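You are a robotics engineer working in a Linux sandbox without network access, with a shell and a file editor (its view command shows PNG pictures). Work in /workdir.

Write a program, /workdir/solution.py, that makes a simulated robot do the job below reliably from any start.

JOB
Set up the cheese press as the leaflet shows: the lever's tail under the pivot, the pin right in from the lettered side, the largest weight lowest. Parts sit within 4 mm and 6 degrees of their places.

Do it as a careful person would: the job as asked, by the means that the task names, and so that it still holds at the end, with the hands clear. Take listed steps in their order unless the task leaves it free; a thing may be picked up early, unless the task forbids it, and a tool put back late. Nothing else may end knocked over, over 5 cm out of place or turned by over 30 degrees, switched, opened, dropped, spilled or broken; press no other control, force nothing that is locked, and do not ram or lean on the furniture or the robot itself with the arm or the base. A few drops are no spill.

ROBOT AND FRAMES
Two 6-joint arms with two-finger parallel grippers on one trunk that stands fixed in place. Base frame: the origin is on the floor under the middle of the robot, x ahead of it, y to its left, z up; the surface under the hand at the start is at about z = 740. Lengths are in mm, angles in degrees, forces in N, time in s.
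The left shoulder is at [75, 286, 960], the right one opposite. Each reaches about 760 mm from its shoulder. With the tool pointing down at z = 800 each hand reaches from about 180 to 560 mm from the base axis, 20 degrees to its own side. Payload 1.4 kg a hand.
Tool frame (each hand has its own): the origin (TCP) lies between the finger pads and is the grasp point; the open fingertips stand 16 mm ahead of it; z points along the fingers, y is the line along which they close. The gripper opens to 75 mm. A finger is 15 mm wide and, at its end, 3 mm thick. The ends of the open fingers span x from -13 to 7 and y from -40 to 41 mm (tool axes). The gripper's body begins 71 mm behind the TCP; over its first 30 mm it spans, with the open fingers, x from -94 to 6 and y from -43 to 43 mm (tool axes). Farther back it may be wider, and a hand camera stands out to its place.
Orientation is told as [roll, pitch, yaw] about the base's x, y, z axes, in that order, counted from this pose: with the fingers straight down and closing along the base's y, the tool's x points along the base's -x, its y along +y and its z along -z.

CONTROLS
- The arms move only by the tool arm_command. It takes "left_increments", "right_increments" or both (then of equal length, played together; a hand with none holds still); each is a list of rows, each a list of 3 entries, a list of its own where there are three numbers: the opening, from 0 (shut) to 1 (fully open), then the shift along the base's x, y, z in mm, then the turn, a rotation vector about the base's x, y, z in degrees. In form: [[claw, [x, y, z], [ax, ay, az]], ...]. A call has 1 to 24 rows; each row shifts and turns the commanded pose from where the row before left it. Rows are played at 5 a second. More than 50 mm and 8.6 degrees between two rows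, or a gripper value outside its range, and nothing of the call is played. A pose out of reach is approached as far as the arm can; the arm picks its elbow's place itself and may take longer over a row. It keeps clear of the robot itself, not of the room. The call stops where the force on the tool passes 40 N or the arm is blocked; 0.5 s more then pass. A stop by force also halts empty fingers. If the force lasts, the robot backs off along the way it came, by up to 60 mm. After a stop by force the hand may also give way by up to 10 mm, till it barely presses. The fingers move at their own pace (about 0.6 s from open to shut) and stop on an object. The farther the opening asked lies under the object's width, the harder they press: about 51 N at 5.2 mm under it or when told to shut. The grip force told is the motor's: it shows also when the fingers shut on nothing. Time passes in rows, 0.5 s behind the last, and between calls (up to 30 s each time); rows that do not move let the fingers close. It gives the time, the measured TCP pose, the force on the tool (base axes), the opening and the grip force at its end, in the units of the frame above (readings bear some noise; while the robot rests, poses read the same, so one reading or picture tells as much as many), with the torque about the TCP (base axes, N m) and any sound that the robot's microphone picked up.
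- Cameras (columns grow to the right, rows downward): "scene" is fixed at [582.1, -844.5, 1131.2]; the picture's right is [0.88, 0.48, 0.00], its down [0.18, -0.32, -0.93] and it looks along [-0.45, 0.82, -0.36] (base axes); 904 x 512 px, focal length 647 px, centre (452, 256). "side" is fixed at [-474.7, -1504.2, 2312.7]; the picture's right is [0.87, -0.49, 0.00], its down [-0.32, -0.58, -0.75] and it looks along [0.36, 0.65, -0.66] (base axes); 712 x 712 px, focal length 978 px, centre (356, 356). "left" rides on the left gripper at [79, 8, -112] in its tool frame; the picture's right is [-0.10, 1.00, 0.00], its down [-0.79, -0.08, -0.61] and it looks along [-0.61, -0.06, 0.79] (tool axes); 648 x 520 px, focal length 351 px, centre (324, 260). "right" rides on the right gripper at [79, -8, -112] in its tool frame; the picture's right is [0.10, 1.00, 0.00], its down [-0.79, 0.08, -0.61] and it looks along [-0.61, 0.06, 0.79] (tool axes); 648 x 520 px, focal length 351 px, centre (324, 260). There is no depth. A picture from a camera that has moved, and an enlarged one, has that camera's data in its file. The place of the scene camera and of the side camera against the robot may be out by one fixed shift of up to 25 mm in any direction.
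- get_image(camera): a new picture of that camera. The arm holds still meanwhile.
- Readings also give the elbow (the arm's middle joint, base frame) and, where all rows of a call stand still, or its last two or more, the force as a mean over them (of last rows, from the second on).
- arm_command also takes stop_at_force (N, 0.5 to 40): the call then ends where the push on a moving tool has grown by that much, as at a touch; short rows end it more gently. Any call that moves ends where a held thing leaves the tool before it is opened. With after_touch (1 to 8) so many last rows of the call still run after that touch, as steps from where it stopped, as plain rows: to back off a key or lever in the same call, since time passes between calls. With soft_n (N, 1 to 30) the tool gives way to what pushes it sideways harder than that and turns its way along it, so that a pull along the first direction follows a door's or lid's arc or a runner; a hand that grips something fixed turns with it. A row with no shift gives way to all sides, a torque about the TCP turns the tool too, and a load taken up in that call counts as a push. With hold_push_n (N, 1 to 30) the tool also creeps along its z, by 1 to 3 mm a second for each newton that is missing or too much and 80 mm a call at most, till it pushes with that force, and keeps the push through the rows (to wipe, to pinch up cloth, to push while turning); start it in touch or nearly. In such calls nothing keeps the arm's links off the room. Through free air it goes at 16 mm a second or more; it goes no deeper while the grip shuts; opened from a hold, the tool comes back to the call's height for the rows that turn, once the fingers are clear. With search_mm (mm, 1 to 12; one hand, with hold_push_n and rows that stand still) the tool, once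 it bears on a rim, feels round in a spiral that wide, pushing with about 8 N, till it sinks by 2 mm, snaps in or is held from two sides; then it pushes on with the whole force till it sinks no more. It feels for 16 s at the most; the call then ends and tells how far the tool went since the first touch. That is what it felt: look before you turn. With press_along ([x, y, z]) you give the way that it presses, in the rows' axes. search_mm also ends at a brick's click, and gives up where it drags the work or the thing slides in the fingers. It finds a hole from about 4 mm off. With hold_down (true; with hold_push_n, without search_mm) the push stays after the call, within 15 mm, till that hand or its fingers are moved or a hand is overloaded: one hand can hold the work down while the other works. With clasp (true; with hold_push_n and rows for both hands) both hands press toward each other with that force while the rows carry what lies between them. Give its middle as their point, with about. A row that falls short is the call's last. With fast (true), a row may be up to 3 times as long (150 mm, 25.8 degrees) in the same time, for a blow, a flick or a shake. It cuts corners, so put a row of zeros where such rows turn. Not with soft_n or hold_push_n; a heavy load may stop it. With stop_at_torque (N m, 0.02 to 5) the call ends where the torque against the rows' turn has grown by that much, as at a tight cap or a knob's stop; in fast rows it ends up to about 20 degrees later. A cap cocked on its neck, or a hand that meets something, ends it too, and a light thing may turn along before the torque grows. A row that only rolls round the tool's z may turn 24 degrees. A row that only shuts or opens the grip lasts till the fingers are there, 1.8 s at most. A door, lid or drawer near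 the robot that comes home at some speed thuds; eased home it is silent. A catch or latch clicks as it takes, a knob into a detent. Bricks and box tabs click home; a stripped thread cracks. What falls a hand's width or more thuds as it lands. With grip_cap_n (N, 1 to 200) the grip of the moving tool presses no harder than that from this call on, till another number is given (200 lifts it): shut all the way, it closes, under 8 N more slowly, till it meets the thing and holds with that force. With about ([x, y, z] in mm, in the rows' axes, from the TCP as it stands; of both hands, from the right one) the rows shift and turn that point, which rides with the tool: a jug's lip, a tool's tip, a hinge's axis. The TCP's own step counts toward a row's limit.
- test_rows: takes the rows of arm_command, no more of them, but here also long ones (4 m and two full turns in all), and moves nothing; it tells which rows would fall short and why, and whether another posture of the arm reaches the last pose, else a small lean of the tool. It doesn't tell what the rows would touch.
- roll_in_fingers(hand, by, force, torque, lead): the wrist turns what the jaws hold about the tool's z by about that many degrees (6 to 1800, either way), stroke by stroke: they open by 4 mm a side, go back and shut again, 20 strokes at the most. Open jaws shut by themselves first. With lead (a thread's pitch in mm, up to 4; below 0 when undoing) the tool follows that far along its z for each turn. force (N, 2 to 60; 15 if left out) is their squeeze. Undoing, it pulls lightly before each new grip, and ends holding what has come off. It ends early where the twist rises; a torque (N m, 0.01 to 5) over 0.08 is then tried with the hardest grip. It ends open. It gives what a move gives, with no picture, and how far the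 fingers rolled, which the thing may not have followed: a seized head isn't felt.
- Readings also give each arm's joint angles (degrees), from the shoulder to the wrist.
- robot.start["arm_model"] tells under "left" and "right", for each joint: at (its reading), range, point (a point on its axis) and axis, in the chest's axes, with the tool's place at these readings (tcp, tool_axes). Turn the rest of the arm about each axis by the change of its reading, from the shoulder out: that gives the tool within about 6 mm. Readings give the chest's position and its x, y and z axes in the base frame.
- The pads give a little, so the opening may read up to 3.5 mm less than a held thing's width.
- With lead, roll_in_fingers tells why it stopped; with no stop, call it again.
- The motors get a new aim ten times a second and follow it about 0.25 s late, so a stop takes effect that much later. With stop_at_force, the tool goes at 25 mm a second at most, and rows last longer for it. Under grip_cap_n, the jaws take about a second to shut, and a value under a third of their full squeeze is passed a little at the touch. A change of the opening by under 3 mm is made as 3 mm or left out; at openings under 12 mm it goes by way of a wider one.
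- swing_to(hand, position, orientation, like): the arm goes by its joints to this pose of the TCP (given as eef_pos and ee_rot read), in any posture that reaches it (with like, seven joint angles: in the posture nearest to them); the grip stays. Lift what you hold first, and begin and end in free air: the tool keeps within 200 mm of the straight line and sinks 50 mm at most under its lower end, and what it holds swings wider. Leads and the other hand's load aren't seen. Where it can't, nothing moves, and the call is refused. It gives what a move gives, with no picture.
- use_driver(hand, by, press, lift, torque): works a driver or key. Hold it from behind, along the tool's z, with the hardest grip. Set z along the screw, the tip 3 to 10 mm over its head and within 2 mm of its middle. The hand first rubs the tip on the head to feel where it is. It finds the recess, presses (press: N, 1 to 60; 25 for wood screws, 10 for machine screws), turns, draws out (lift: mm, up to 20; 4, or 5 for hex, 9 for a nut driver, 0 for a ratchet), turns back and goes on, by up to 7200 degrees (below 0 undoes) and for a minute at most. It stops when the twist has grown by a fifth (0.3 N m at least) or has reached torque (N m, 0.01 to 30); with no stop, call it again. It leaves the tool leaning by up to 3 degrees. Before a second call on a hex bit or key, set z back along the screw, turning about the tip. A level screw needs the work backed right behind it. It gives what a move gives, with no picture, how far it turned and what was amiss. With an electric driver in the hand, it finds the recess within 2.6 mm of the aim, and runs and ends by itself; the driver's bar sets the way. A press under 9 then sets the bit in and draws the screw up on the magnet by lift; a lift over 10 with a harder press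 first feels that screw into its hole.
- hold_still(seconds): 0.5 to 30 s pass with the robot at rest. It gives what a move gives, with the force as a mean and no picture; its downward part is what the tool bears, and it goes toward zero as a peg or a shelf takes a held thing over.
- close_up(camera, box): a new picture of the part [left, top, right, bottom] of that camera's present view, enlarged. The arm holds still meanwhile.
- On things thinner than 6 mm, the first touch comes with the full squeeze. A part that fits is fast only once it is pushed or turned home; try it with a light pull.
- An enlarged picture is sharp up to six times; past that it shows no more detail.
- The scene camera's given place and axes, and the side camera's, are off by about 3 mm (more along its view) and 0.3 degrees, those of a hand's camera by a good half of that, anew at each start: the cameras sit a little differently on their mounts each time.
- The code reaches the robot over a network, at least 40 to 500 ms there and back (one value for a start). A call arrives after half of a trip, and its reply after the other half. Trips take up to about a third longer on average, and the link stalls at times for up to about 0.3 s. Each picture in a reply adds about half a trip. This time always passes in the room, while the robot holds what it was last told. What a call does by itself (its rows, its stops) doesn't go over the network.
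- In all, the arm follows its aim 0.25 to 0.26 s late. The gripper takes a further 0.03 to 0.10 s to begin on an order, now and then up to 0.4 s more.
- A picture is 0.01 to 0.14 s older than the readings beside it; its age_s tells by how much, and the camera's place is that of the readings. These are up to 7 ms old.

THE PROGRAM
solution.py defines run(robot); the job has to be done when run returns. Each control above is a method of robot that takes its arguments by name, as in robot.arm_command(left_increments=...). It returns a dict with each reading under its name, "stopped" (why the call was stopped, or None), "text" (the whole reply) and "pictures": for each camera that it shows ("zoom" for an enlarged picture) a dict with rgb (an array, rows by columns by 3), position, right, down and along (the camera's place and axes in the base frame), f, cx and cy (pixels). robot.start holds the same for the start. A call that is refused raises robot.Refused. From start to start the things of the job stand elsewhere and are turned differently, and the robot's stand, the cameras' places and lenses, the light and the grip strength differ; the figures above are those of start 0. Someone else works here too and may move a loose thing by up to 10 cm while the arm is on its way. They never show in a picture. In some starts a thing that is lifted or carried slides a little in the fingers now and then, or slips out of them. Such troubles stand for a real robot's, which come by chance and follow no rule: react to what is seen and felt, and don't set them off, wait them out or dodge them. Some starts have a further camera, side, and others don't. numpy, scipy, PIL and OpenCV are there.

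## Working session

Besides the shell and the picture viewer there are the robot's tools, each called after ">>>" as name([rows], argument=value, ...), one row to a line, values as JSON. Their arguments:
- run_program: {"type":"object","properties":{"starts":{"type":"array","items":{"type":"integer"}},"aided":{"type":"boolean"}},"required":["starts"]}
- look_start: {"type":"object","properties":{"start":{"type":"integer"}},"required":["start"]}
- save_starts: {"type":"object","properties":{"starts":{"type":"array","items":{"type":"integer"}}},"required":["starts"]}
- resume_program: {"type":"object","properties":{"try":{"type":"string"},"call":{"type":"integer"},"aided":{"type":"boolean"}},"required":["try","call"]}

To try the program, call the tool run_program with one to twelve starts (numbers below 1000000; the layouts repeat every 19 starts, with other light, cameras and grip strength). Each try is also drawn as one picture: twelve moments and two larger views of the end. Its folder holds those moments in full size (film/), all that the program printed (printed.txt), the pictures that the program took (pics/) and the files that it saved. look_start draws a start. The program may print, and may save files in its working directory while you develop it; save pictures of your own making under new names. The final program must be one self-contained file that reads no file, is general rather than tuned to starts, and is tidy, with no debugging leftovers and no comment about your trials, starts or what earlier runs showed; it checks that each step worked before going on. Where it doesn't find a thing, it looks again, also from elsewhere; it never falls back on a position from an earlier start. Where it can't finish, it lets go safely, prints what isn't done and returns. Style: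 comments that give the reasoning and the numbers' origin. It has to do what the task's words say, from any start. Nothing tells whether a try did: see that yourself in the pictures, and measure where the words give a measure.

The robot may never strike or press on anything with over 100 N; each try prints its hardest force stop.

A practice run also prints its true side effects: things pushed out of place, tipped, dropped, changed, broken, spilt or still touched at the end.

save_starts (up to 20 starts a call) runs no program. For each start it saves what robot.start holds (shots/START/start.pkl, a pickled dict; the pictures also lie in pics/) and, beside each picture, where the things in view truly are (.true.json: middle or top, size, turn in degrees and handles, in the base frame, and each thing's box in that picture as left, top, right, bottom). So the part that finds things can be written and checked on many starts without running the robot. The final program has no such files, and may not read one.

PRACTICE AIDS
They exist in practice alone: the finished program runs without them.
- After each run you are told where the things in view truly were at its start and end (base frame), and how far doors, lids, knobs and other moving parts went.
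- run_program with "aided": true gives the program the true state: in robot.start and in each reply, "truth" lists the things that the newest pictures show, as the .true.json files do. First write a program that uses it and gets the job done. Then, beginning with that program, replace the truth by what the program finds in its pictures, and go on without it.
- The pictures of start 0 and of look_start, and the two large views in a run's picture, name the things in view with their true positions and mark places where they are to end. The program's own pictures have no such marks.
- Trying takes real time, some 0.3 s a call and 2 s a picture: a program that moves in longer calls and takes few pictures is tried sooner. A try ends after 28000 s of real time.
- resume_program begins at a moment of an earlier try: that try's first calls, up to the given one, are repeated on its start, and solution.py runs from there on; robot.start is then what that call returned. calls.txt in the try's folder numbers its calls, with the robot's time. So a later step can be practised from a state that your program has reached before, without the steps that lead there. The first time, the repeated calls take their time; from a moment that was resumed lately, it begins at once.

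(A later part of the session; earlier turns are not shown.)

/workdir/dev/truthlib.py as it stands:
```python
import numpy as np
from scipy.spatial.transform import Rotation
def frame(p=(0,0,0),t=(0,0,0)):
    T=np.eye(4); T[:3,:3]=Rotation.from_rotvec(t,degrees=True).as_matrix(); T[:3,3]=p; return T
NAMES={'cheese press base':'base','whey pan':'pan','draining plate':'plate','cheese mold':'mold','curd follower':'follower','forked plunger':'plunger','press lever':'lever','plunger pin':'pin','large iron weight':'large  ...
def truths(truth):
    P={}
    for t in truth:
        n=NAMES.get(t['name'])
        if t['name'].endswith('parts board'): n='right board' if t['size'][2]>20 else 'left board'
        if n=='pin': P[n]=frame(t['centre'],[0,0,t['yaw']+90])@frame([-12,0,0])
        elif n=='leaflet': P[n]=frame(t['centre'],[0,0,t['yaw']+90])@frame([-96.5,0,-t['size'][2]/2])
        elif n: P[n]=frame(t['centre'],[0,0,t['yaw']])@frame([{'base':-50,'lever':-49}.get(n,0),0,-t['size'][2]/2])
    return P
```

>>> run_program(starts=[2014,1007,3040,3044,3047,3048,3051,3057,3058,3052,3050,3056], aided=true)

```text
start 2014: the program ran to its end; ended at 1711 s after 903 calls; force stops 0; side effects: none; picture: runs/038_start2014/film.png
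truly, at the start (base frame, mm): cheese press base middle [330.0, -42.0, 832.0], turned -87.0 degrees; whey pan middle [222.0, 231.0, 759.0], turned -88.0 degrees; draining plate middle [376.0, 237.0, 760.0], turned -88.0 degrees; cheese mold middle [213.0, -296.0, 784.0], turned -32.0 degrees; curd follower middle [335.0, -305.0, 768.0], turned -90.0 degrees; forked plunger middle [420.0, -305.0, 788.0], turned -90.0 degrees; press lever middle [292.0, 349.0, 787.0], turned 2.0 degrees; plunger pin middle [207.0, -417.0, 759.0], turned -90.0 degrees; large iron weight middle [285.0, -417.0, 757.0], turned -90.0 degrees; medium iron weight middle [355.0, -417.0, 757.0], turned -90.0 degrees; small iron weight middle [459.0, -382.0, 756.0], turned 131.0 degrees; cheese press parts board middle [305.0, -355.0, 752.0], turned -90.0 degrees; cheese press parts board middle [295.0, 264.0, 749.0], turned -88.0 degrees; cheese press leaflet middle [581.0, -13.0, 873.0], turned -90.0 degrees; blue t-shirt middle [485.0, -616.0, 768.0], its own corners (two of the hem, then the upper outer ends) [[422.0, -598.0, 742.0], [451.0, -685.0, 742.0], [481.0, -712.0, 741.0], [441.0, -534.0, 741.0]], the middle of its top edge [585.0, -637.0, 742.0], 20% lying open
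truly, at the end (base frame, mm): cheese press base middle [330.0, -42.0, 832.0], turned -87.0 degrees; whey pan middle [328.0, 8.0, 771.0], turned -104.0 degrees; draining plate middle [328.0, 8.0, 776.0], turned 123.0 degrees; cheese mold middle [328.0, 8.0, 805.0], turned -107.0 degrees; curd follower middle [328.0, 9.0, 833.0], turned 174.0 degrees; forked plunger middle [328.0, 9.0, 865.0], turned 93.0 degrees; press lever middle [330.0, -41.0, 913.0], turned -87.0 degrees; plunger pin middle [320.0, 7.0, 889.0], turned -87.0 degrees; large iron weight middle [336.0, -161.0, 907.0], turned 179.0 degrees; medium iron weight middle [336.0, -162.0, 921.0], turned -53.0 degrees; small iron weight middle [336.0, -163.0, 935.0], turned 153.0 degrees; cheese press parts board middle [304.0, -359.0, 752.0], turned -89.0 degrees; cheese press parts board middle [295.0, 264.0, 749.0], turned -88.0 degrees; blue t-shirt middle [485.0, -616.0, 768.0], its own corners (two of the hem, then the upper outer ends) [[422.0, -598.0, 742.0], [451.0, -685.0, 742.0], [481.0, -712.0, 741.0], [441.0, -534.0, 741.0]], the middle of its top edge [585.0, -637.0, 742.0], 20% lying open
The cheese press is set up.

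start 1007: the program ran to its end; ended at 1109 s after 538 calls; force stops 0; side effects: none; picture: runs/038_start1007/film.png
truly, at the start (base frame, mm): cheese press base middle [330.0, -42.0, 832.0], turned -87.0 degrees; whey pan middle [222.0, 231.0, 759.0], turned -88.0 degrees; draining plate middle [376.0, 237.0, 760.0], turned -88.0 degrees; cheese mold middle [212.0, -296.0, 784.0], turned -31.0 degrees; curd follower middle [335.0, -305.0, 768.0], turned -90.0 degrees; forked plunger middle [420.0, -305.0, 788.0], turned -90.0 degrees; press lever middle [292.0, 349.0, 787.0], turned 2.0 degrees; plunger pin middle [207.0, -417.0, 759.0], turned -90.0 degrees; large iron weight middle [285.0, -417.0, 757.0], turned -90.0 degrees; medium iron weight middle [355.0, -417.0, 757.0], turned -90.0 degrees; small iron weight middle [459.0, -382.0, 756.0], turned 131.0 degrees; cheese press parts board middle [305.0, -355.0, 752.0], turned -90.0 degrees; cheese press parts board middle [295.0, 264.0, 749.0], turned -88.0 degrees; cheese press leaflet middle [581.0, -13.0, 873.0], turned -90.0 degrees; blue t-shirt middle [485.0, -616.0, 768.0], its own corners (two of the hem, then the upper outer ends) [[422.0, -598.0, 742.0], [451.0, -685.0, 742.0], [481.0, -712.0, 741.0], [441.0, -534.0, 741.0]], the middle of its top edge [585.0, -637.0, 742.0], 20% lying open
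truly, at the end (base frame, mm): cheese press base middle [330.0, -42.0, 832.0], turned -87.0 degrees; whey pan middle [328.0, 8.0, 771.0], turned -106.0 degrees; draining plate middle [328.0, 9.0, 776.0], turned -146.0 degrees; cheese mold middle [328.0, 10.0, 805.0], turned -108.0 degrees; curd follower middle [328.0, 10.0, 833.0], turned 139.0 degrees; forked plunger middle [328.0, 9.0, 865.0], turned 92.0 degrees; press lever middle [330.0, -41.0, 913.0], turned -87.0 degrees; plunger pin middle [322.0, 8.0, 889.0], turned -88.0 degrees; large iron weight middle [335.0, -162.0, 907.0], turned -56.0 degrees; medium iron weight middle [335.0, -163.0, 921.0], turned -166.0 degrees; small iron weight middle [336.0, -162.0, 935.0], turned -114.0 degrees; cheese press parts board middle [305.0, -355.0, 752.0], turned -90.0 degrees; cheese press parts board middle [296.0, 264.0, 749.0], turned -88.0 degrees; blue t-shirt middle [485.0, -616.0, 768.0], its own corners (two of the hem, then the upper outer ends) [[422.0, -598.0, 742.0], [451.0, -685.0, 742.0], [481.0, -712.0, 741.0], [441.0, -534.0, 741.0]], the middle of its top edge [585.0, -637.0, 742.0], 20% lying open
The cheese press is set up.

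start 3040: the program ran to its end; ended at 1149 s after 576 calls; force stops 0; side effects: none; picture: runs/038_start3040/film.png
truly, at the start (base frame, mm): cheese press base middle [330.0, -42.0, 832.0], turned -87.0 degrees; whey pan middle [222.0, 231.0, 759.0], turned -88.0 degrees; draining plate middle [376.0, 237.0, 760.0], turned -88.0 degrees; cheese mold middle [213.0, -296.0, 784.0], turned -32.0 degrees; curd follower middle [335.0, -305.0, 768.0], turned -90.0 degrees; forked plunger middle [420.0, -305.0, 788.0], turned -90.0 degrees; press lever middle [292.0, 349.0, 787.0], turned 2.0 degrees; plunger pin middle [207.0, -417.0, 759.0], turned -90.0 degrees; large iron weight middle [285.0, -417.0, 757.0], turned -90.0 degrees; medium iron weight middle [355.0, -417.0, 757.0], turned -90.0 degrees; small iron weight middle [459.0, -382.0, 756.0], turned 131.0 degrees; cheese press parts board middle [305.0, -355.0, 752.0], turned -90.0 degrees; cheese press parts board middle [295.0, 264.0, 749.0], turned -88.0 degrees; cheese press leaflet middle [581.0, -13.0, 873.0], turned -90.0 degrees; blue t-shirt middle [485.0, -616.0, 768.0], its own corners (two of the hem, then the upper outer ends) [[422.0, -598.0, 742.0], [451.0, -685.0, 742.0], [481.0, -712.0, 741.0], [441.0, -534.0, 741.0]], the middle of its top edge [585.0, -637.0, 742.0], 20% lying open
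truly, at the end (base frame, mm): cheese press base middle [330.0, -42.0, 832.0], turned -87.0 degrees; whey pan middle [328.0, 9.0, 771.0], turned -102.0 degrees; draining plate middle [328.0, 9.0, 776.0], turned -130.0 degrees; cheese mold middle [328.0, 10.0, 805.0], turned -103.0 degrees; curd follower middle [328.0, 10.0, 833.0], turned 132.0 degrees; forked plunger middle [328.0, 10.0, 865.0], turned 93.0 degrees; press lever middle [330.0, -41.0, 913.0], turned -87.0 degrees; plunger pin middle [322.0, 8.0, 889.0], turned -87.0 degrees; large iron weight middle [336.0, -163.0, 907.0], turned -72.0 degrees; medium iron weight middle [336.0, -163.0, 921.0], turned -178.0 degrees; small iron weight middle [336.0, -163.0, 935.0], turned -173.0 degrees; cheese press parts board middle [305.0, -355.0, 752.0], turned -90.0 degrees; cheese press parts board middle [295.0, 264.0, 749.0], turned -88.0 degrees; blue t-shirt middle [485.0, -616.0, 768.0], its own corners (two of the hem, then the upper outer ends) [[422.0, -598.0, 742.0], [451.0, -685.0, 742.0], [481.0, -712.0, 741.0], [441.0, -534.0, 741.0]], the middle of its top edge [585.0, -637.0, 742.0], 20% lying open
The cheese press is set up.

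start 3044: the program ran to its end; ended at 1119 s after 582 calls; force stops 0; side effects: none; picture: runs/038_start3044/film.png
truly, at the start (base frame, mm): cheese press base middle [438.0, -52.0, 832.0], turned 176.0 degrees; whey pan middle [340.0, 240.0, 759.0], turned -56.0 degrees; draining plate middle [519.0, 223.0, 760.0], turned -99.0 degrees; cheese mold middle [385.0, -268.0, 784.0], turned 88.0 degrees; curd follower middle [487.0, -248.0, 768.0], turned -90.0 degrees; forked plunger middle [572.0, -248.0, 788.0], turned -90.0 degrees; press lever middle [457.0, 349.0, 787.0], turned -9.0 degrees; plunger pin middle [359.0, -359.0, 759.0], turned -90.0 degrees; large iron weight middle [437.0, -359.0, 757.0], turned -90.0 degrees; medium iron weight middle [507.0, -360.0, 757.0], turned -90.0 degrees; small iron weight middle [567.0, -360.0, 757.0], turned -90.0 degrees; cheese press parts board middle [444.0, 265.0, 749.0], turned -99.0 degrees; cheese press parts board middle [457.0, -298.0, 752.0], turned -90.0 degrees
truly, at the end (base frame, mm): cheese press base middle [438.0, -52.0, 832.0], turned 176.0 degrees; whey pan middle [488.0, -54.0, 771.0], turned -70.0 degrees; draining plate middle [489.0, -55.0, 776.0], turned -138.0 degrees; cheese mold middle [490.0, -54.0, 805.0], turned -138.0 degrees; curd follower middle [490.0, -54.0, 833.0], turned 70.0 degrees; forked plunger middle [489.0, -54.0, 865.0], turned -4.0 degrees; press lever middle [438.0, -51.0, 913.0], turned 176.0 degrees; plunger pin middle [488.0, -48.0, 889.0], turned 175.0 degrees; large iron weight middle [317.0, -43.0, 907.0], turned 46.0 degrees; medium iron weight middle [317.0, -44.0, 921.0], turned -169.0 degrees; small iron weight middle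 [317.0, -44.0, 935.0], turned -30.0 degrees; cheese press parts board middle [457.0, -297.0, 752.0], turned -90.0 degrees; cheese press parts board middle [444.0, 265.0, 749.0], turned -99.0 degrees
The cheese press is set up.

start 3047: the program ran to its end; ended at 1013 s after 488 calls; force stops 0; side effects: none; picture: runs/038_start3047/film.png
truly, at the start (base frame, mm): cheese press base middle [357.0, -66.0, 832.0], turned -91.0 degrees; whey pan middle [258.0, 232.0, 759.0], turned -94.0 degrees; draining plate middle [413.0, 221.0, 760.0], turned -94.0 degrees; cheese mold middle [270.0, -310.0, 784.0], turned -90.0 degrees; curd follower middle [408.0, -308.0, 768.0], turned 4.0 degrees; forked plunger middle [487.0, -340.0, 788.0], turned -137.0 degrees; press lever middle [341.0, 341.0, 787.0], turned -4.0 degrees; plunger pin middle [257.0, -417.0, 759.0], turned -90.0 degrees; large iron weight middle [335.0, -417.0, 757.0], turned -90.0 degrees; medium iron weight middle [405.0, -417.0, 757.0], turned -90.0 degrees; small iron weight middle [489.0, -425.0, 757.0], turned 147.0 degrees; cheese press parts board middle [355.0, -355.0, 752.0], turned -90.0 degrees; cheese press parts board middle [335.0, 256.0, 749.0], turned -94.0 degrees; cheese press leaflet middle [625.0, -82.0, 873.0], turned -90.0 degrees; blue t-shirt middle [535.0, -616.0, 768.0], its own corners (two of the hem, then the upper outer ends) [[472.0, -598.0, 742.0], [501.0, -685.0, 742.0], [531.0, -712.0, 741.0], [491.0, -534.0, 741.0]], the middle of its top edge [635.0, -637.0, 742.0], 20% lying open
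truly, at the end (base frame, mm): cheese press base middle [357.0, -66.0, 832.0], turned -91.0 degrees; whey pan middle [356.0, -17.0, 771.0], turned 159.0 degrees; draining plate middle [357.0, -17.0, 776.0], turned -52.0 degrees; cheese mold middle [358.0, -16.0, 805.0], turned -80.0 degrees; curd follower middle [357.0, -16.0, 833.0], turned -103.0 degrees; forked plunger middle [358.0, -17.0, 865.0], turned -91.0 degrees; press lever middle [357.0, -67.0, 913.0], turned -91.0 degrees; plunger pin middle [352.0, -18.0, 889.0], turned -90.0 degrees; large iron weight middle [355.0, -187.0, 907.0], turned -46.0 degrees; medium iron weight middle [354.0, -188.0, 921.0], turned 165.0 degrees; small iron weight middle [354.0, -188.0, 935.0], turned 164.0 degrees; cheese press parts board middle [355.0, -355.0, 752.0], turned -90.0 degrees; cheese press parts board middle [335.0, 256.0, 749.0], turned -94.0 degrees; blue t-shirt middle [535.0, -616.0, 768.0], its own corners (two of the hem, then the upper outer ends) [[472.0, -598.0, 742.0], [501.0, -685.0, 742.0], [531.0, -712.0, 741.0], [491.0, -534.0, 741.0]], the middle of its top edge [635.0, -637.0, 742.0], 20% lying open
The cheese press is set up.

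start 3048: the program ran to its end; ended at 1014 s after 507 calls; force stops 0; side effects: none; picture: runs/038_start3048/film.png
truly, at the start (base frame, mm): cheese press base middle [384.0, -50.0, 832.0], turned -90.0 degrees; whey pan middle [267.0, 232.0, 759.0], turned -85.0 degrees; draining plate middle [422.0, 245.0, 760.0], turned -85.0 degrees; cheese mold middle [238.0, -304.0, 784.0], turned -137.0 degrees; curd follower middle [385.0, -305.0, 768.0], turned -90.0 degrees; forked plunger middle [482.0, -355.0, 788.0], turned -55.0 degrees; press lever middle [332.0, 353.0, 787.0], turned 5.0 degrees; plunger pin middle [257.0, -417.0, 759.0], turned -90.0 degrees; large iron weight middle [335.0, -417.0, 757.0], turned -90.0 degrees; medium iron weight middle [405.0, -417.0, 757.0], turned -90.0 degrees; small iron weight middle [478.0, -432.0, 757.0], turned 165.0 degrees; cheese press parts board middle [355.0, -355.0, 752.0], turned -90.0 degrees; cheese press parts board middle [340.0, 268.0, 749.0], turned -85.0 degrees; cheese press leaflet middle [629.0, -38.0, 873.0], turned -93.0 degrees
truly, at the end (base frame, mm): cheese press base middle [384.0, -50.0, 832.0], turned -90.0 degrees; whey pan middle [384.0, 0.0, 771.0], turned 175.0 degrees; draining plate middle [384.0, -1.0, 776.0], turned -55.0 degrees; cheese mold middle [384.0, 0.0, 805.0], turned 160.0 degrees; curd follower middle [384.0, 0.0, 834.0], turned -155.0 degrees; forked plunger middle [384.0, -1.0, 865.0], turned 90.0 degrees; press lever middle [384.0, -51.0, 913.0], turned -90.0 degrees; plunger pin middle [378.0, -2.0, 889.0], turned -90.0 degrees; large iron weight middle [384.0, -171.0, 907.0], turned -59.0 degrees; medium iron weight middle [383.0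, -171.0, 921.0], turned -44.0 degrees; small iron weight middle [383.0, -171.0, 935.0], turned -150.0 degrees; cheese press parts board middle [355.0, -355.0, 752.0], turned -90.0 degrees; cheese press parts board middle [340.0, 268.0, 749.0], turned -85.0 degrees; blue t-shirt middle [535.0, -616.0, 768.0], its own corners (two of the hem, then the upper outer ends) [[472.0, -598.0, 742.0], [501.0, -685.0, 742.0], [531.0, -712.0, 741.0], [491.0, -534.0, 741.0]], the middle of its top edge [635.0, -637.0, 742.0], 20% lying open
The cheese press is set up.

start 3051: the program ran to its end; ended at 1048 s after 559 calls; force stops 0; side effects: none; picture: runs/038_start3051/film.png
truly, at the start (base frame, mm): cheese press base middle [385.0, -99.0, 832.0], turned -178.0 degrees; whey pan middle [300.0, 162.0, 759.0], turned -18.0 degrees; draining plate middle [457.0, 193.0, 760.0], turned -91.0 degrees; cheese mold middle [296.0, -289.0, 784.0], turned 139.0 degrees; curd follower middle [435.0, -305.0, 768.0], turned -90.0 degrees; forked plunger middle [545.0, -354.0, 788.0], turned 57.0 degrees; press lever middle [377.0, 309.0, 787.0], turned -1.0 degrees; plunger pin middle [307.0, -417.0, 759.0], turned -90.0 degrees; large iron weight middle [385.0, -417.0, 757.0], turned -90.0 degrees; medium iron weight middle [455.0, -417.0, 757.0], turned -90.0 degrees; small iron weight middle [548.0, -417.0, 757.0], turned -93.0 degrees; cheese press parts board middle [377.0, 224.0, 749.0], turned -91.0 degrees; cheese press parts board middle [405.0, -355.0, 752.0], turned -90.0 degrees; blue t-shirt middle [585.0, -616.0, 768.0], its own corners (two of the hem, then the upper outer ends) [[522.0, -598.0, 742.0], [551.0, -685.0, 742.0], [581.0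, -712.0, 741.0], [541.0, -534.0, 741.0]], the middle of its top edge [685.0, -637.0, 742.0], 20% lying open; cheese press leaflet middle [688.0, -23.0, 873.0], turned -92.0 degrees
truly, at the end (base frame, mm): cheese press base middle [385.0, -99.0, 832.0], turned -178.0 degrees; whey pan middle [434.0, -96.0, 771.0], turned -74.0 degrees; draining plate middle [436.0, -97.0, 776.0], turned -29.0 degrees; cheese mold middle [435.0, -96.0, 805.0], turned -167.0 degrees; curd follower middle [436.0, -96.0, 833.0], turned 111.0 degrees; forked plunger middle [435.0, -96.0, 865.0], turned 2.0 degrees; press lever middle [385.0, -99.0, 913.0], turned -177.0 degrees; plunger pin middle [435.0, -90.0, 889.0], turned 178.0 degrees; large iron weight middle [265.0, -104.0, 907.0], turned -26.0 degrees; medium iron weight middle [265.0, -103.0, 921.0], turned 30.0 degrees; small iron weight middle [265.0, -104.0, 935.0], turned -121.0 degrees; cheese press parts board middle [405.0, -355.0, 752.0], turned -90.0 degrees; cheese press parts board middle [377.0, 224.0, 749.0], turned -91.0 degrees; blue t-shirt middle [585.0, -616.0, 768.0], its own corners (two of the hem, then the upper outer ends) [[522.0, -598.0, 742.0], [551.0, -685.0, 742.0], [581.0, -712.0, 741.0], [541.0, -534.0, 741.0]], the middle of its top edge [685.0, -637.0, 742.0], 20% lying open
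The cheese press is set up.

start 3057: the program ran to its end; ended at 1009 s after 562 calls; force stops 0; side effects: press lever is still touched; picture: runs/038_start3057/film.png
truly, at the start (base frame, mm): cheese press base middle [395.0, -96.0, 832.0], turned -79.0 degrees; whey pan middle [243.0, 198.0, 759.0], turned 84.0 degrees; draining plate middle [426.0, 179.0, 760.0], turned -95.0 degrees; cheese mold middle [270.0, -360.0, 784.0], turned -90.0 degrees; curd follower middle [385.0, -355.0, 768.0], turned -90.0 degrees; forked plunger middle [470.0, -355.0, 788.0], turned -90.0 degrees; press lever middle [354.0, 300.0, 787.0], turned -5.0 degrees; plunger pin middle [257.0, -467.0, 759.0], turned -90.0 degrees; large iron weight middle [335.0, -467.0, 757.0], turned -90.0 degrees; medium iron weight middle [405.0, -467.0, 757.0], turned -90.0 degrees; small iron weight middle [465.0, -467.0, 757.0], turned -90.0 degrees; cheese press parts board middle [355.0, -405.0, 752.0], turned -90.0 degrees; cheese press parts board middle [349.0, 215.0, 749.0], turned -95.0 degrees; cheese press leaflet middle [631.0, -97.0, 873.0], turned -91.0 degrees; blue t-shirt middle [535.0, -666.0, 768.0], its own corners (two of the hem, then the upper outer ends) [[472.0, -648.0, 742.0], [501.0, -735.0, 742.0], [531.0, -762.0, 741.0], [491.0, -584.0, 741.0]], the middle of its top edge [635.0, -687.0, 742.0], 20% lying open
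truly, at the end (base frame, mm): cheese press base middle [395.0, -96.0, 832.0], turned -79.0 degrees; whey pan middle [387.0, -46.0, 771.0], turned -43.0 degrees; draining plate middle [388.0, -45.0, 776.0], turned -42.0 degrees; cheese mold middle [389.0, -44.0, 805.0], turned -85.0 degrees; curd follower middle [388.0, -44.0, 834.0], turned 130.0 degrees; forked plunger middle [388.0, -44.0, 866.0], turned 101.0 degrees; press lever middle [403.0, -127.0, 943.0], turned -79.0 degrees; plunger pin middle [257.0, -467.0, 759.0], turned -90.0 degrees; large iron weight middle [335.0, -467.0, 757.0], turned -90.0 degrees; medium iron weight middle [405.0, -467.0, 757.0], turned -90.0 degrees; small iron weight middle [465.0, -467.0, 757.0], turned -90.0 degrees; cheese press leaflet middle [631.0, -97.0, 873.0], turned -91.0 degrees; cheese press parts board middle [355.0, -405.0, 752.0], turned -90.0 degrees; cheese press parts board middle [349.0, 215.0, 749.0], turned -95.0 degrees
CRASH

start 3058: the program ran to its end; ended at 1071 s after 582 calls; force stops 0; side effects: none; picture: runs/038_start3058/film.png
truly, at the start (base frame, mm): cheese press base middle [344.0, 97.0, 832.0], turned -100.0 degrees; whey pan middle [250.0, 365.0, 759.0], turned 1.0 degrees; draining plate middle [410.0, 364.0, 760.0], turned 14.0 degrees; cheese mold middle [270.0, -160.0, 784.0], turned -90.0 degrees; curd follower middle [385.0, -155.0, 768.0], turned -90.0 degrees; forked plunger middle [479.0, -211.0, 788.0], turned 149.0 degrees; press lever middle [354.0, 490.0, 787.0], turned 0.0 degrees; plunger pin middle [257.0, -267.0, 759.0], turned -90.0 degrees; large iron weight middle [335.0, -267.0, 757.0], turned -90.0 degrees; medium iron weight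 middle [433.0, -282.0, 757.0], turned 105.0 degrees; small iron weight middle [496.0, -273.0, 757.0], turned -88.0 degrees; cheese press parts board middle [355.0, -205.0, 752.0], turned -90.0 degrees; blue t-shirt middle [535.0, -466.0, 768.0], its own corners (two of the hem, then the upper outer ends) [[472.0, -448.0, 742.0], [501.0, -535.0, 742.0], [531.0, -562.0, 741.0], [491.0, -384.0, 741.0]], the middle of its top edge [635.0, -487.0, 742.0], 20% lying open; cheese press parts board middle [355.0, 405.0, 749.0], turned -90.0 degrees; cheese press leaflet middle [638.0, 65.0, 873.0], turned -86.0 degrees
truly, at the end (base frame, mm): cheese press base middle [344.0, 97.0, 832.0], turned -100.0 degrees; whey pan middle [352.0, 146.0, 771.0], turned -24.0 degrees; draining plate middle [353.0, 147.0, 776.0], turned -57.0 degrees; cheese mold middle [354.0, 147.0, 805.0], turned 175.0 degrees; curd follower middle [354.0, 148.0, 833.0], turned -38.0 degrees; forked plunger middle [353.0, 147.0, 865.0], turned -100.0 degrees; press lever middle [344.0, 98.0, 913.0], turned -100.0 degrees; plunger pin middle [346.0, 147.0, 889.0], turned -101.0 degrees; large iron weight middle [325.0, -21.0, 907.0], turned -175.0 degrees; medium iron weight middle [324.0, -21.0, 921.0], turned 111.0 degrees; small iron weight middle [324.0, -22.0, 935.0], turned -97.0 degrees; cheese press parts board middle [355.0, 405.0, 749.0], turned -90.0 degrees; cheese press parts board middle [355.0, -205.0, 752.0], turned -90.0 degrees; blue t-shirt middle [535.0, -466.0, 768.0], its own corners (two of the hem, then the upper outer ends) [[472.0, -448.0, 742.0], [501.0, -535.0, 742.0], [531.0, -562.0, 741.0], [491.0, -384.0, 741.0]], the middle of its top edge [635.0, -487.0, 742.0],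 20% lying open
The cheese press is set up.

start 3052: the program ran to its end; ended at 976 s after 567 calls; force stops 0; side effects: none; picture: runs/038_start3052/film.png
truly, at the start (base frame, mm): cheese press base middle [528.0, 50.0, 832.0], turned -87.0 degrees; whey pan middle [416.0, 322.0, 759.0], turned -89.0 degrees; draining plate middle [571.0, 325.0, 760.0], turned -89.0 degrees; cheese mold middle [389.0, -215.0, 784.0], turned 19.0 degrees; curd follower middle [535.0, -205.0, 768.0], turned -90.0 degrees; forked plunger middle [628.0, -234.0, 788.0], turned -104.0 degrees; press lever middle [488.0, 438.0, 787.0], turned 1.0 degrees; plunger pin middle [407.0, -317.0, 759.0], turned -90.0 degrees; large iron weight middle [485.0, -317.0, 757.0], turned -90.0 degrees; medium iron weight middle [555.0, -317.0, 757.0], turned -90.0 degrees; small iron weight middle [615.0, -317.0, 757.0], turned -90.0 degrees; cheese press parts board middle [491.0, 353.0, 749.0], turned -89.0 degrees; cheese press parts board middle [505.0, -255.0, 752.0], turned -90.0 degrees
truly, at the end (base frame, mm): cheese press base middle [528.0, 50.0, 832.0], turned -87.0 degrees; whey pan middle [524.0, 100.0, 771.0], turned -73.0 degrees; draining plate middle [525.0, 101.0, 776.0], turned -72.0 degrees; cheese mold middle [526.0, 101.0, 805.0], turned 50.0 degrees; curd follower middle [525.0, 102.0, 833.0], turned -70.0 degrees; forked plunger middle [525.0, 101.0, 865.0], turned -86.0 degrees; press lever middle [528.0, 50.0, 913.0], turned -87.0 degrees; plunger pin middle [520.0, 100.0, 889.0], turned -88.0 degrees; large iron weight middle [535.0, -70.0, 907.0], turned 18.0 degrees; medium iron weight middle [534.0, -71.0, 921.0], turned -26.0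 degrees; small iron weight middle [535.0, -71.0, 935.0], turned -27.0 degrees; cheese press parts board middle [491.0, 353.0, 749.0], turned -89.0 degrees; cheese press parts board middle [505.0, -255.0, 752.0], turned -90.0 degrees
The cheese press is set up.

start 3050: the program ran to its end; ended at 945 s after 507 calls; force stops 0; side effects: none; picture: runs/038_start3050/film.png
truly, at the start (base frame, mm): cheese press base middle [437.0, 97.0, 832.0], turned 5.0 degrees; whey pan middle [362.0, 285.0, 759.0], turned -90.0 degrees; draining plate middle [518.0, 328.0, 760.0], turned -85.0 degrees; cheese mold middle [333.0, -193.0, 784.0], turned -60.0 degrees; curd follower middle [485.0, -205.0, 768.0], turned -90.0 degrees; forked plunger middle [570.0, -205.0, 788.0], turned -90.0 degrees; press lever middle [428.0, 435.0, 787.0], turned 5.0 degrees; plunger pin middle [357.0, -317.0, 759.0], turned -90.0 degrees; large iron weight middle [435.0, -317.0, 757.0], turned -90.0 degrees; medium iron weight middle [505.0, -317.0, 757.0], turned -90.0 degrees; small iron weight middle [595.0, -269.0, 757.0], turned 168.0 degrees; cheese press parts board middle [436.0, 351.0, 749.0], turned -85.0 degrees; cheese press parts board middle [455.0, -255.0, 752.0], turned -90.0 degrees; blue t-shirt middle [635.0, -516.0, 768.0], its own corners (two of the hem, then the upper outer ends) [[572.0, -498.0, 742.0], [601.0, -585.0, 742.0], [631.0, -612.0, 741.0], [591.0, -433.0, 741.0]], the middle of its top edge [735.0, -537.0, 742.0], 20% lying open
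truly, at the end (base frame, mm): cheese press base middle [437.0, 97.0, 832.0], turned 5.0 degrees; whey pan middle [388.0, 93.0, 771.0], turned -84.0 degrees; draining plate middle [388.0, 93.0, 776.0], turned -124.0 degrees; cheese mold middle [387.0, 94.0, 805.0], turned -17.0 degrees; curd follower middle [387.0, 93.0, 833.0], turned 21.0 degrees; forked plunger middle [387.0, 93.0, 865.0], turned 5.0 degrees; press lever middle [438.0, 97.0, 913.0], turned 5.0 degrees; plunger pin middle [389.0, 87.0, 889.0], turned 5.0 degrees; large iron weight middle [559.0, 108.0, 907.0], turned -130.0 degrees; medium iron weight middle [559.0, 108.0, 921.0], turned -130.0 degrees; small iron weight middle [559.0, 107.0, 935.0], turned 143.0 degrees; cheese press parts board middle [436.0, 351.0, 749.0], turned -85.0 degrees; cheese press parts board middle [455.0, -255.0, 752.0], turned -90.0 degrees; blue t-shirt middle [635.0, -516.0, 768.0], its own corners (two of the hem, then the upper outer ends) [[572.0, -498.0, 742.0], [601.0, -585.0, 742.0], [631.0, -612.0, 741.0], [591.0, -433.0, 741.0]], the middle of its top edge [735.0, -537.0, 742.0], 20% lying open
The cheese press is set up.

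start 3056: the program ran to its end; ended at 917 s after 502 calls; force stops 0; side effects: none; picture: runs/038_start3056/film.png
truly, at the start (base frame, mm): cheese press base middle [428.0, -58.0, 832.0], turned -93.0 degrees; whey pan middle [370.0, 221.0, 759.0], turned -84.0 degrees; draining plate middle [524.0, 236.0, 760.0], turned -84.0 degrees; cheese mold middle [341.0, -303.0, 784.0], turned -142.0 degrees; curd follower middle [485.0, -305.0, 768.0], turned -90.0 degrees; forked plunger middle [601.0, -335.0, 788.0], turned -43.0 degrees; press lever middle [432.0, 343.0, 787.0], turned 6.0 degrees; plunger pin middle [357.0, -417.0, 759.0], turned -90.0 degrees; large iron weight middle [435.0, -417.0, 757.0], turned -90.0 degrees; medium iron weight middle [505.0, -417.0, 757.0], turned -90.0 degrees; small iron weight middle [598.0, -407.0, 757.0], turned 173.0 degrees; cheese press parts board middle [442.0, 258.0, 749.0], turned -84.0 degrees; cheese press parts board middle [455.0, -355.0, 752.0], turned -90.0 degrees
truly, at the end (base frame, mm): cheese press base middle [428.0, -58.0, 832.0], turned -93.0 degrees; whey pan middle [431.0, -8.0, 771.0], turned -44.0 degrees; draining plate middle [431.0, -8.0, 776.0], turned -55.0 degrees; cheese mold middle [430.0, -7.0, 805.0], turned -110.0 degrees; curd follower middle [431.0, -8.0, 833.0], turned -93.0 degrees; forked plunger middle [431.0, -9.0, 865.0], turned 87.0 degrees; press lever middle [429.0, -58.0, 913.0], turned -93.0 degrees; plunger pin middle [425.0, -9.0, 889.0], turned -94.0 degrees; large iron weight middle [421.0, -179.0, 907.0], turned -169.0 degrees; medium iron weight middle [422.0, -179.0, 921.0], turned 177.0 degrees; small iron weight middle [421.0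, -179.0, 935.0], turned 155.0 degrees; cheese press parts board middle [455.0, -355.0, 752.0], turned -90.0 degrees; cheese press parts board middle [442.0, 258.0, 749.0], turned -84.0 degrees
The cheese press is set up.
```

```bash
cd /workdir; cp final_v14.py solution.py; tail -5 runs/038_start3057/log.txt | cut -c1-200; for d in runs/038_*; do echo "$(basename $d) steps $(grep -c '   step' $d/log.txt): $(grep PRINT $d/log.txt | grep -v 'set up' | sed 's/.*PRINT //' | sort | uniq -c | sed 's/^ *//; s/: the [a-z]* weight/:/; s/: the [a-z]*/:/; s/(stopped in row [0-9]* ([a-z]* hand): \(.\{22\}\).*/\1/' | tr '\n' ';' | cut -c1-260)"; done
```

```text
            ~~~~~~~~~~^~~~~~~~~~~~~~~~~~~~~~~~~~~~~~~~~~~
ValueError: operands could not be broadcast together with shapes (6,6) (5,5) 

2966 1008.2 c562 PRINT CRASH
2966 1008.2 c562 END
038_start1007 steps 92: 1 follower: arm stopped short the held thing left th;
038_start2014 steps 160: 1 follower: is not where it was;1 small weight: has moved;
038_start3040 steps 102: 
038_start3044 steps 100: 1 follower: is not where it was;
038_start3047 steps 81: 
038_start3048 steps 87: 1 follower: is not where it was;
038_start3050 steps 97: 
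038_start3051 steps 95: 1 follower: is not where it was;
038_start3052 steps 101: 
038_start3056 steps 93: 
038_start3057 steps 107: 1 CRASH;3 lever: has slid in the fingers;
038_start3058 steps 102: 1 pan: is not where it was;
```

```bash
cd /workdir; ls; ls runs | tail -20; tail -40 runs/038_start3057/log.txt; wc -l src/*.py
```

```text
build.py
dev
final_v14.py
m.png
pics
runs
shots
show_truth.py
solution.py
src
src_bak10
src_bak11
src_bak12
src_bak13
src_bak14
src_bak15
src_bak15pre
src_bak5
src_bak6
src_bak7
src_bak8
src_bak9
start0
036_start209
036_start3002
036_start3021
036_start304
036_start3040
037_start2014
037_start3009
037_start3012
038_start1007
038_start2014
038_start3040
038_start3044
038_start3047
038_start3048
038_start3050
038_start3051
038_start3052
038_start3056
038_start3057
038_start3058
  File "solution.py", line 2117, in install
    self.bring(self.part, home=fits < 3)
    ~~~~~~~~~~^^^^^^^^^^^^^^^^^^^^^^^^^^
  File "solution.py", line 2231, in g
    try: r = f(s, *a, **k)
             ~^^^^^^^^^^^^
  File "solution.py", line 2028, in bring
    self.feed(name, route)
    ~~~~~~~~~^^^^^^^^^^^^^
  File "solution.py", line 1959, in feed
    if self.reach(name, aim) or index == len(tight) - 1:
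       ~~~~~~~~~~^^^^^^^^^^^
  File "solution.py", line 1914, in reach
    self.step(name, aim(), most=3 if tries and aim().tight else np.inf)
    ~~~~~~~~~^^^^^^^^^^^^^^^^^^^^^^^^^^^^^^^^^^^^^^^^^^^^^^^^^^^^^^^^^^
  File "solution.py", line 2231, in g
    try: r = f(s, *a, **k)
             ~^^^^^^^^^^^^
  File "solution.py", line 1893, in step
    self.watch(name, stop.tight or least < 0, stop.point)
    ~~~~~~~~~~^^^^^^^^^^^^^^^^^^^^^^^^^^^^^^^^^^^^^^^^^^^
  File "solution.py", line 1877, in watch
    self.zoom(self.hand, apply(world.pose(name), point), 60)
    ~~~~~~~~~^^^^^^^^^^^^^^^^^^^^^^^^^^^^^^^^^^^^^^^^^^^^^^^
  File "solution.py", line 2231, in g
    try: r = f(s, *a, **k)
             ~^^^^^^^^^^^^
  File "solution.py", line 1753, in zoom
    return self.world.study(self.view, self.lost)
           ~~~~~~~~~~~~~~~~^^^^^^^^^^^^^^^^^^^^^^
  File "solution.py", line 968, in study
    fit.taken = fit.quality > self.GOOD and self.observe(fit)
                                            ~~~~~~~~~~~~^^^^^
  File "solution.py", line 923, in observe
    noise = np.eye(6) + fit.slopes @ floor @ fit.slopes.T
            ~~~~~~~~~~^~~~~~~~~~~~~~~~~~~~~~~~~~~~~~~~~~~
ValueError: operands could not be broadcast together with shapes (6,6) (5,5) 

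2966 1008.2 c562 PRINT CRASH
2966 1008.2 c562 END
   266 src/a_geometry.py
   182 src/b_models.py
    75 src/c_chain.py
   202 src/d_view.py
   205 src/e_belief.py
   164 src/f_world.py
   244 src/g_press.py
   211 src/h_planner.py
    89 src/i_arm.py
   561 src/j_job.py
  2199 total
```

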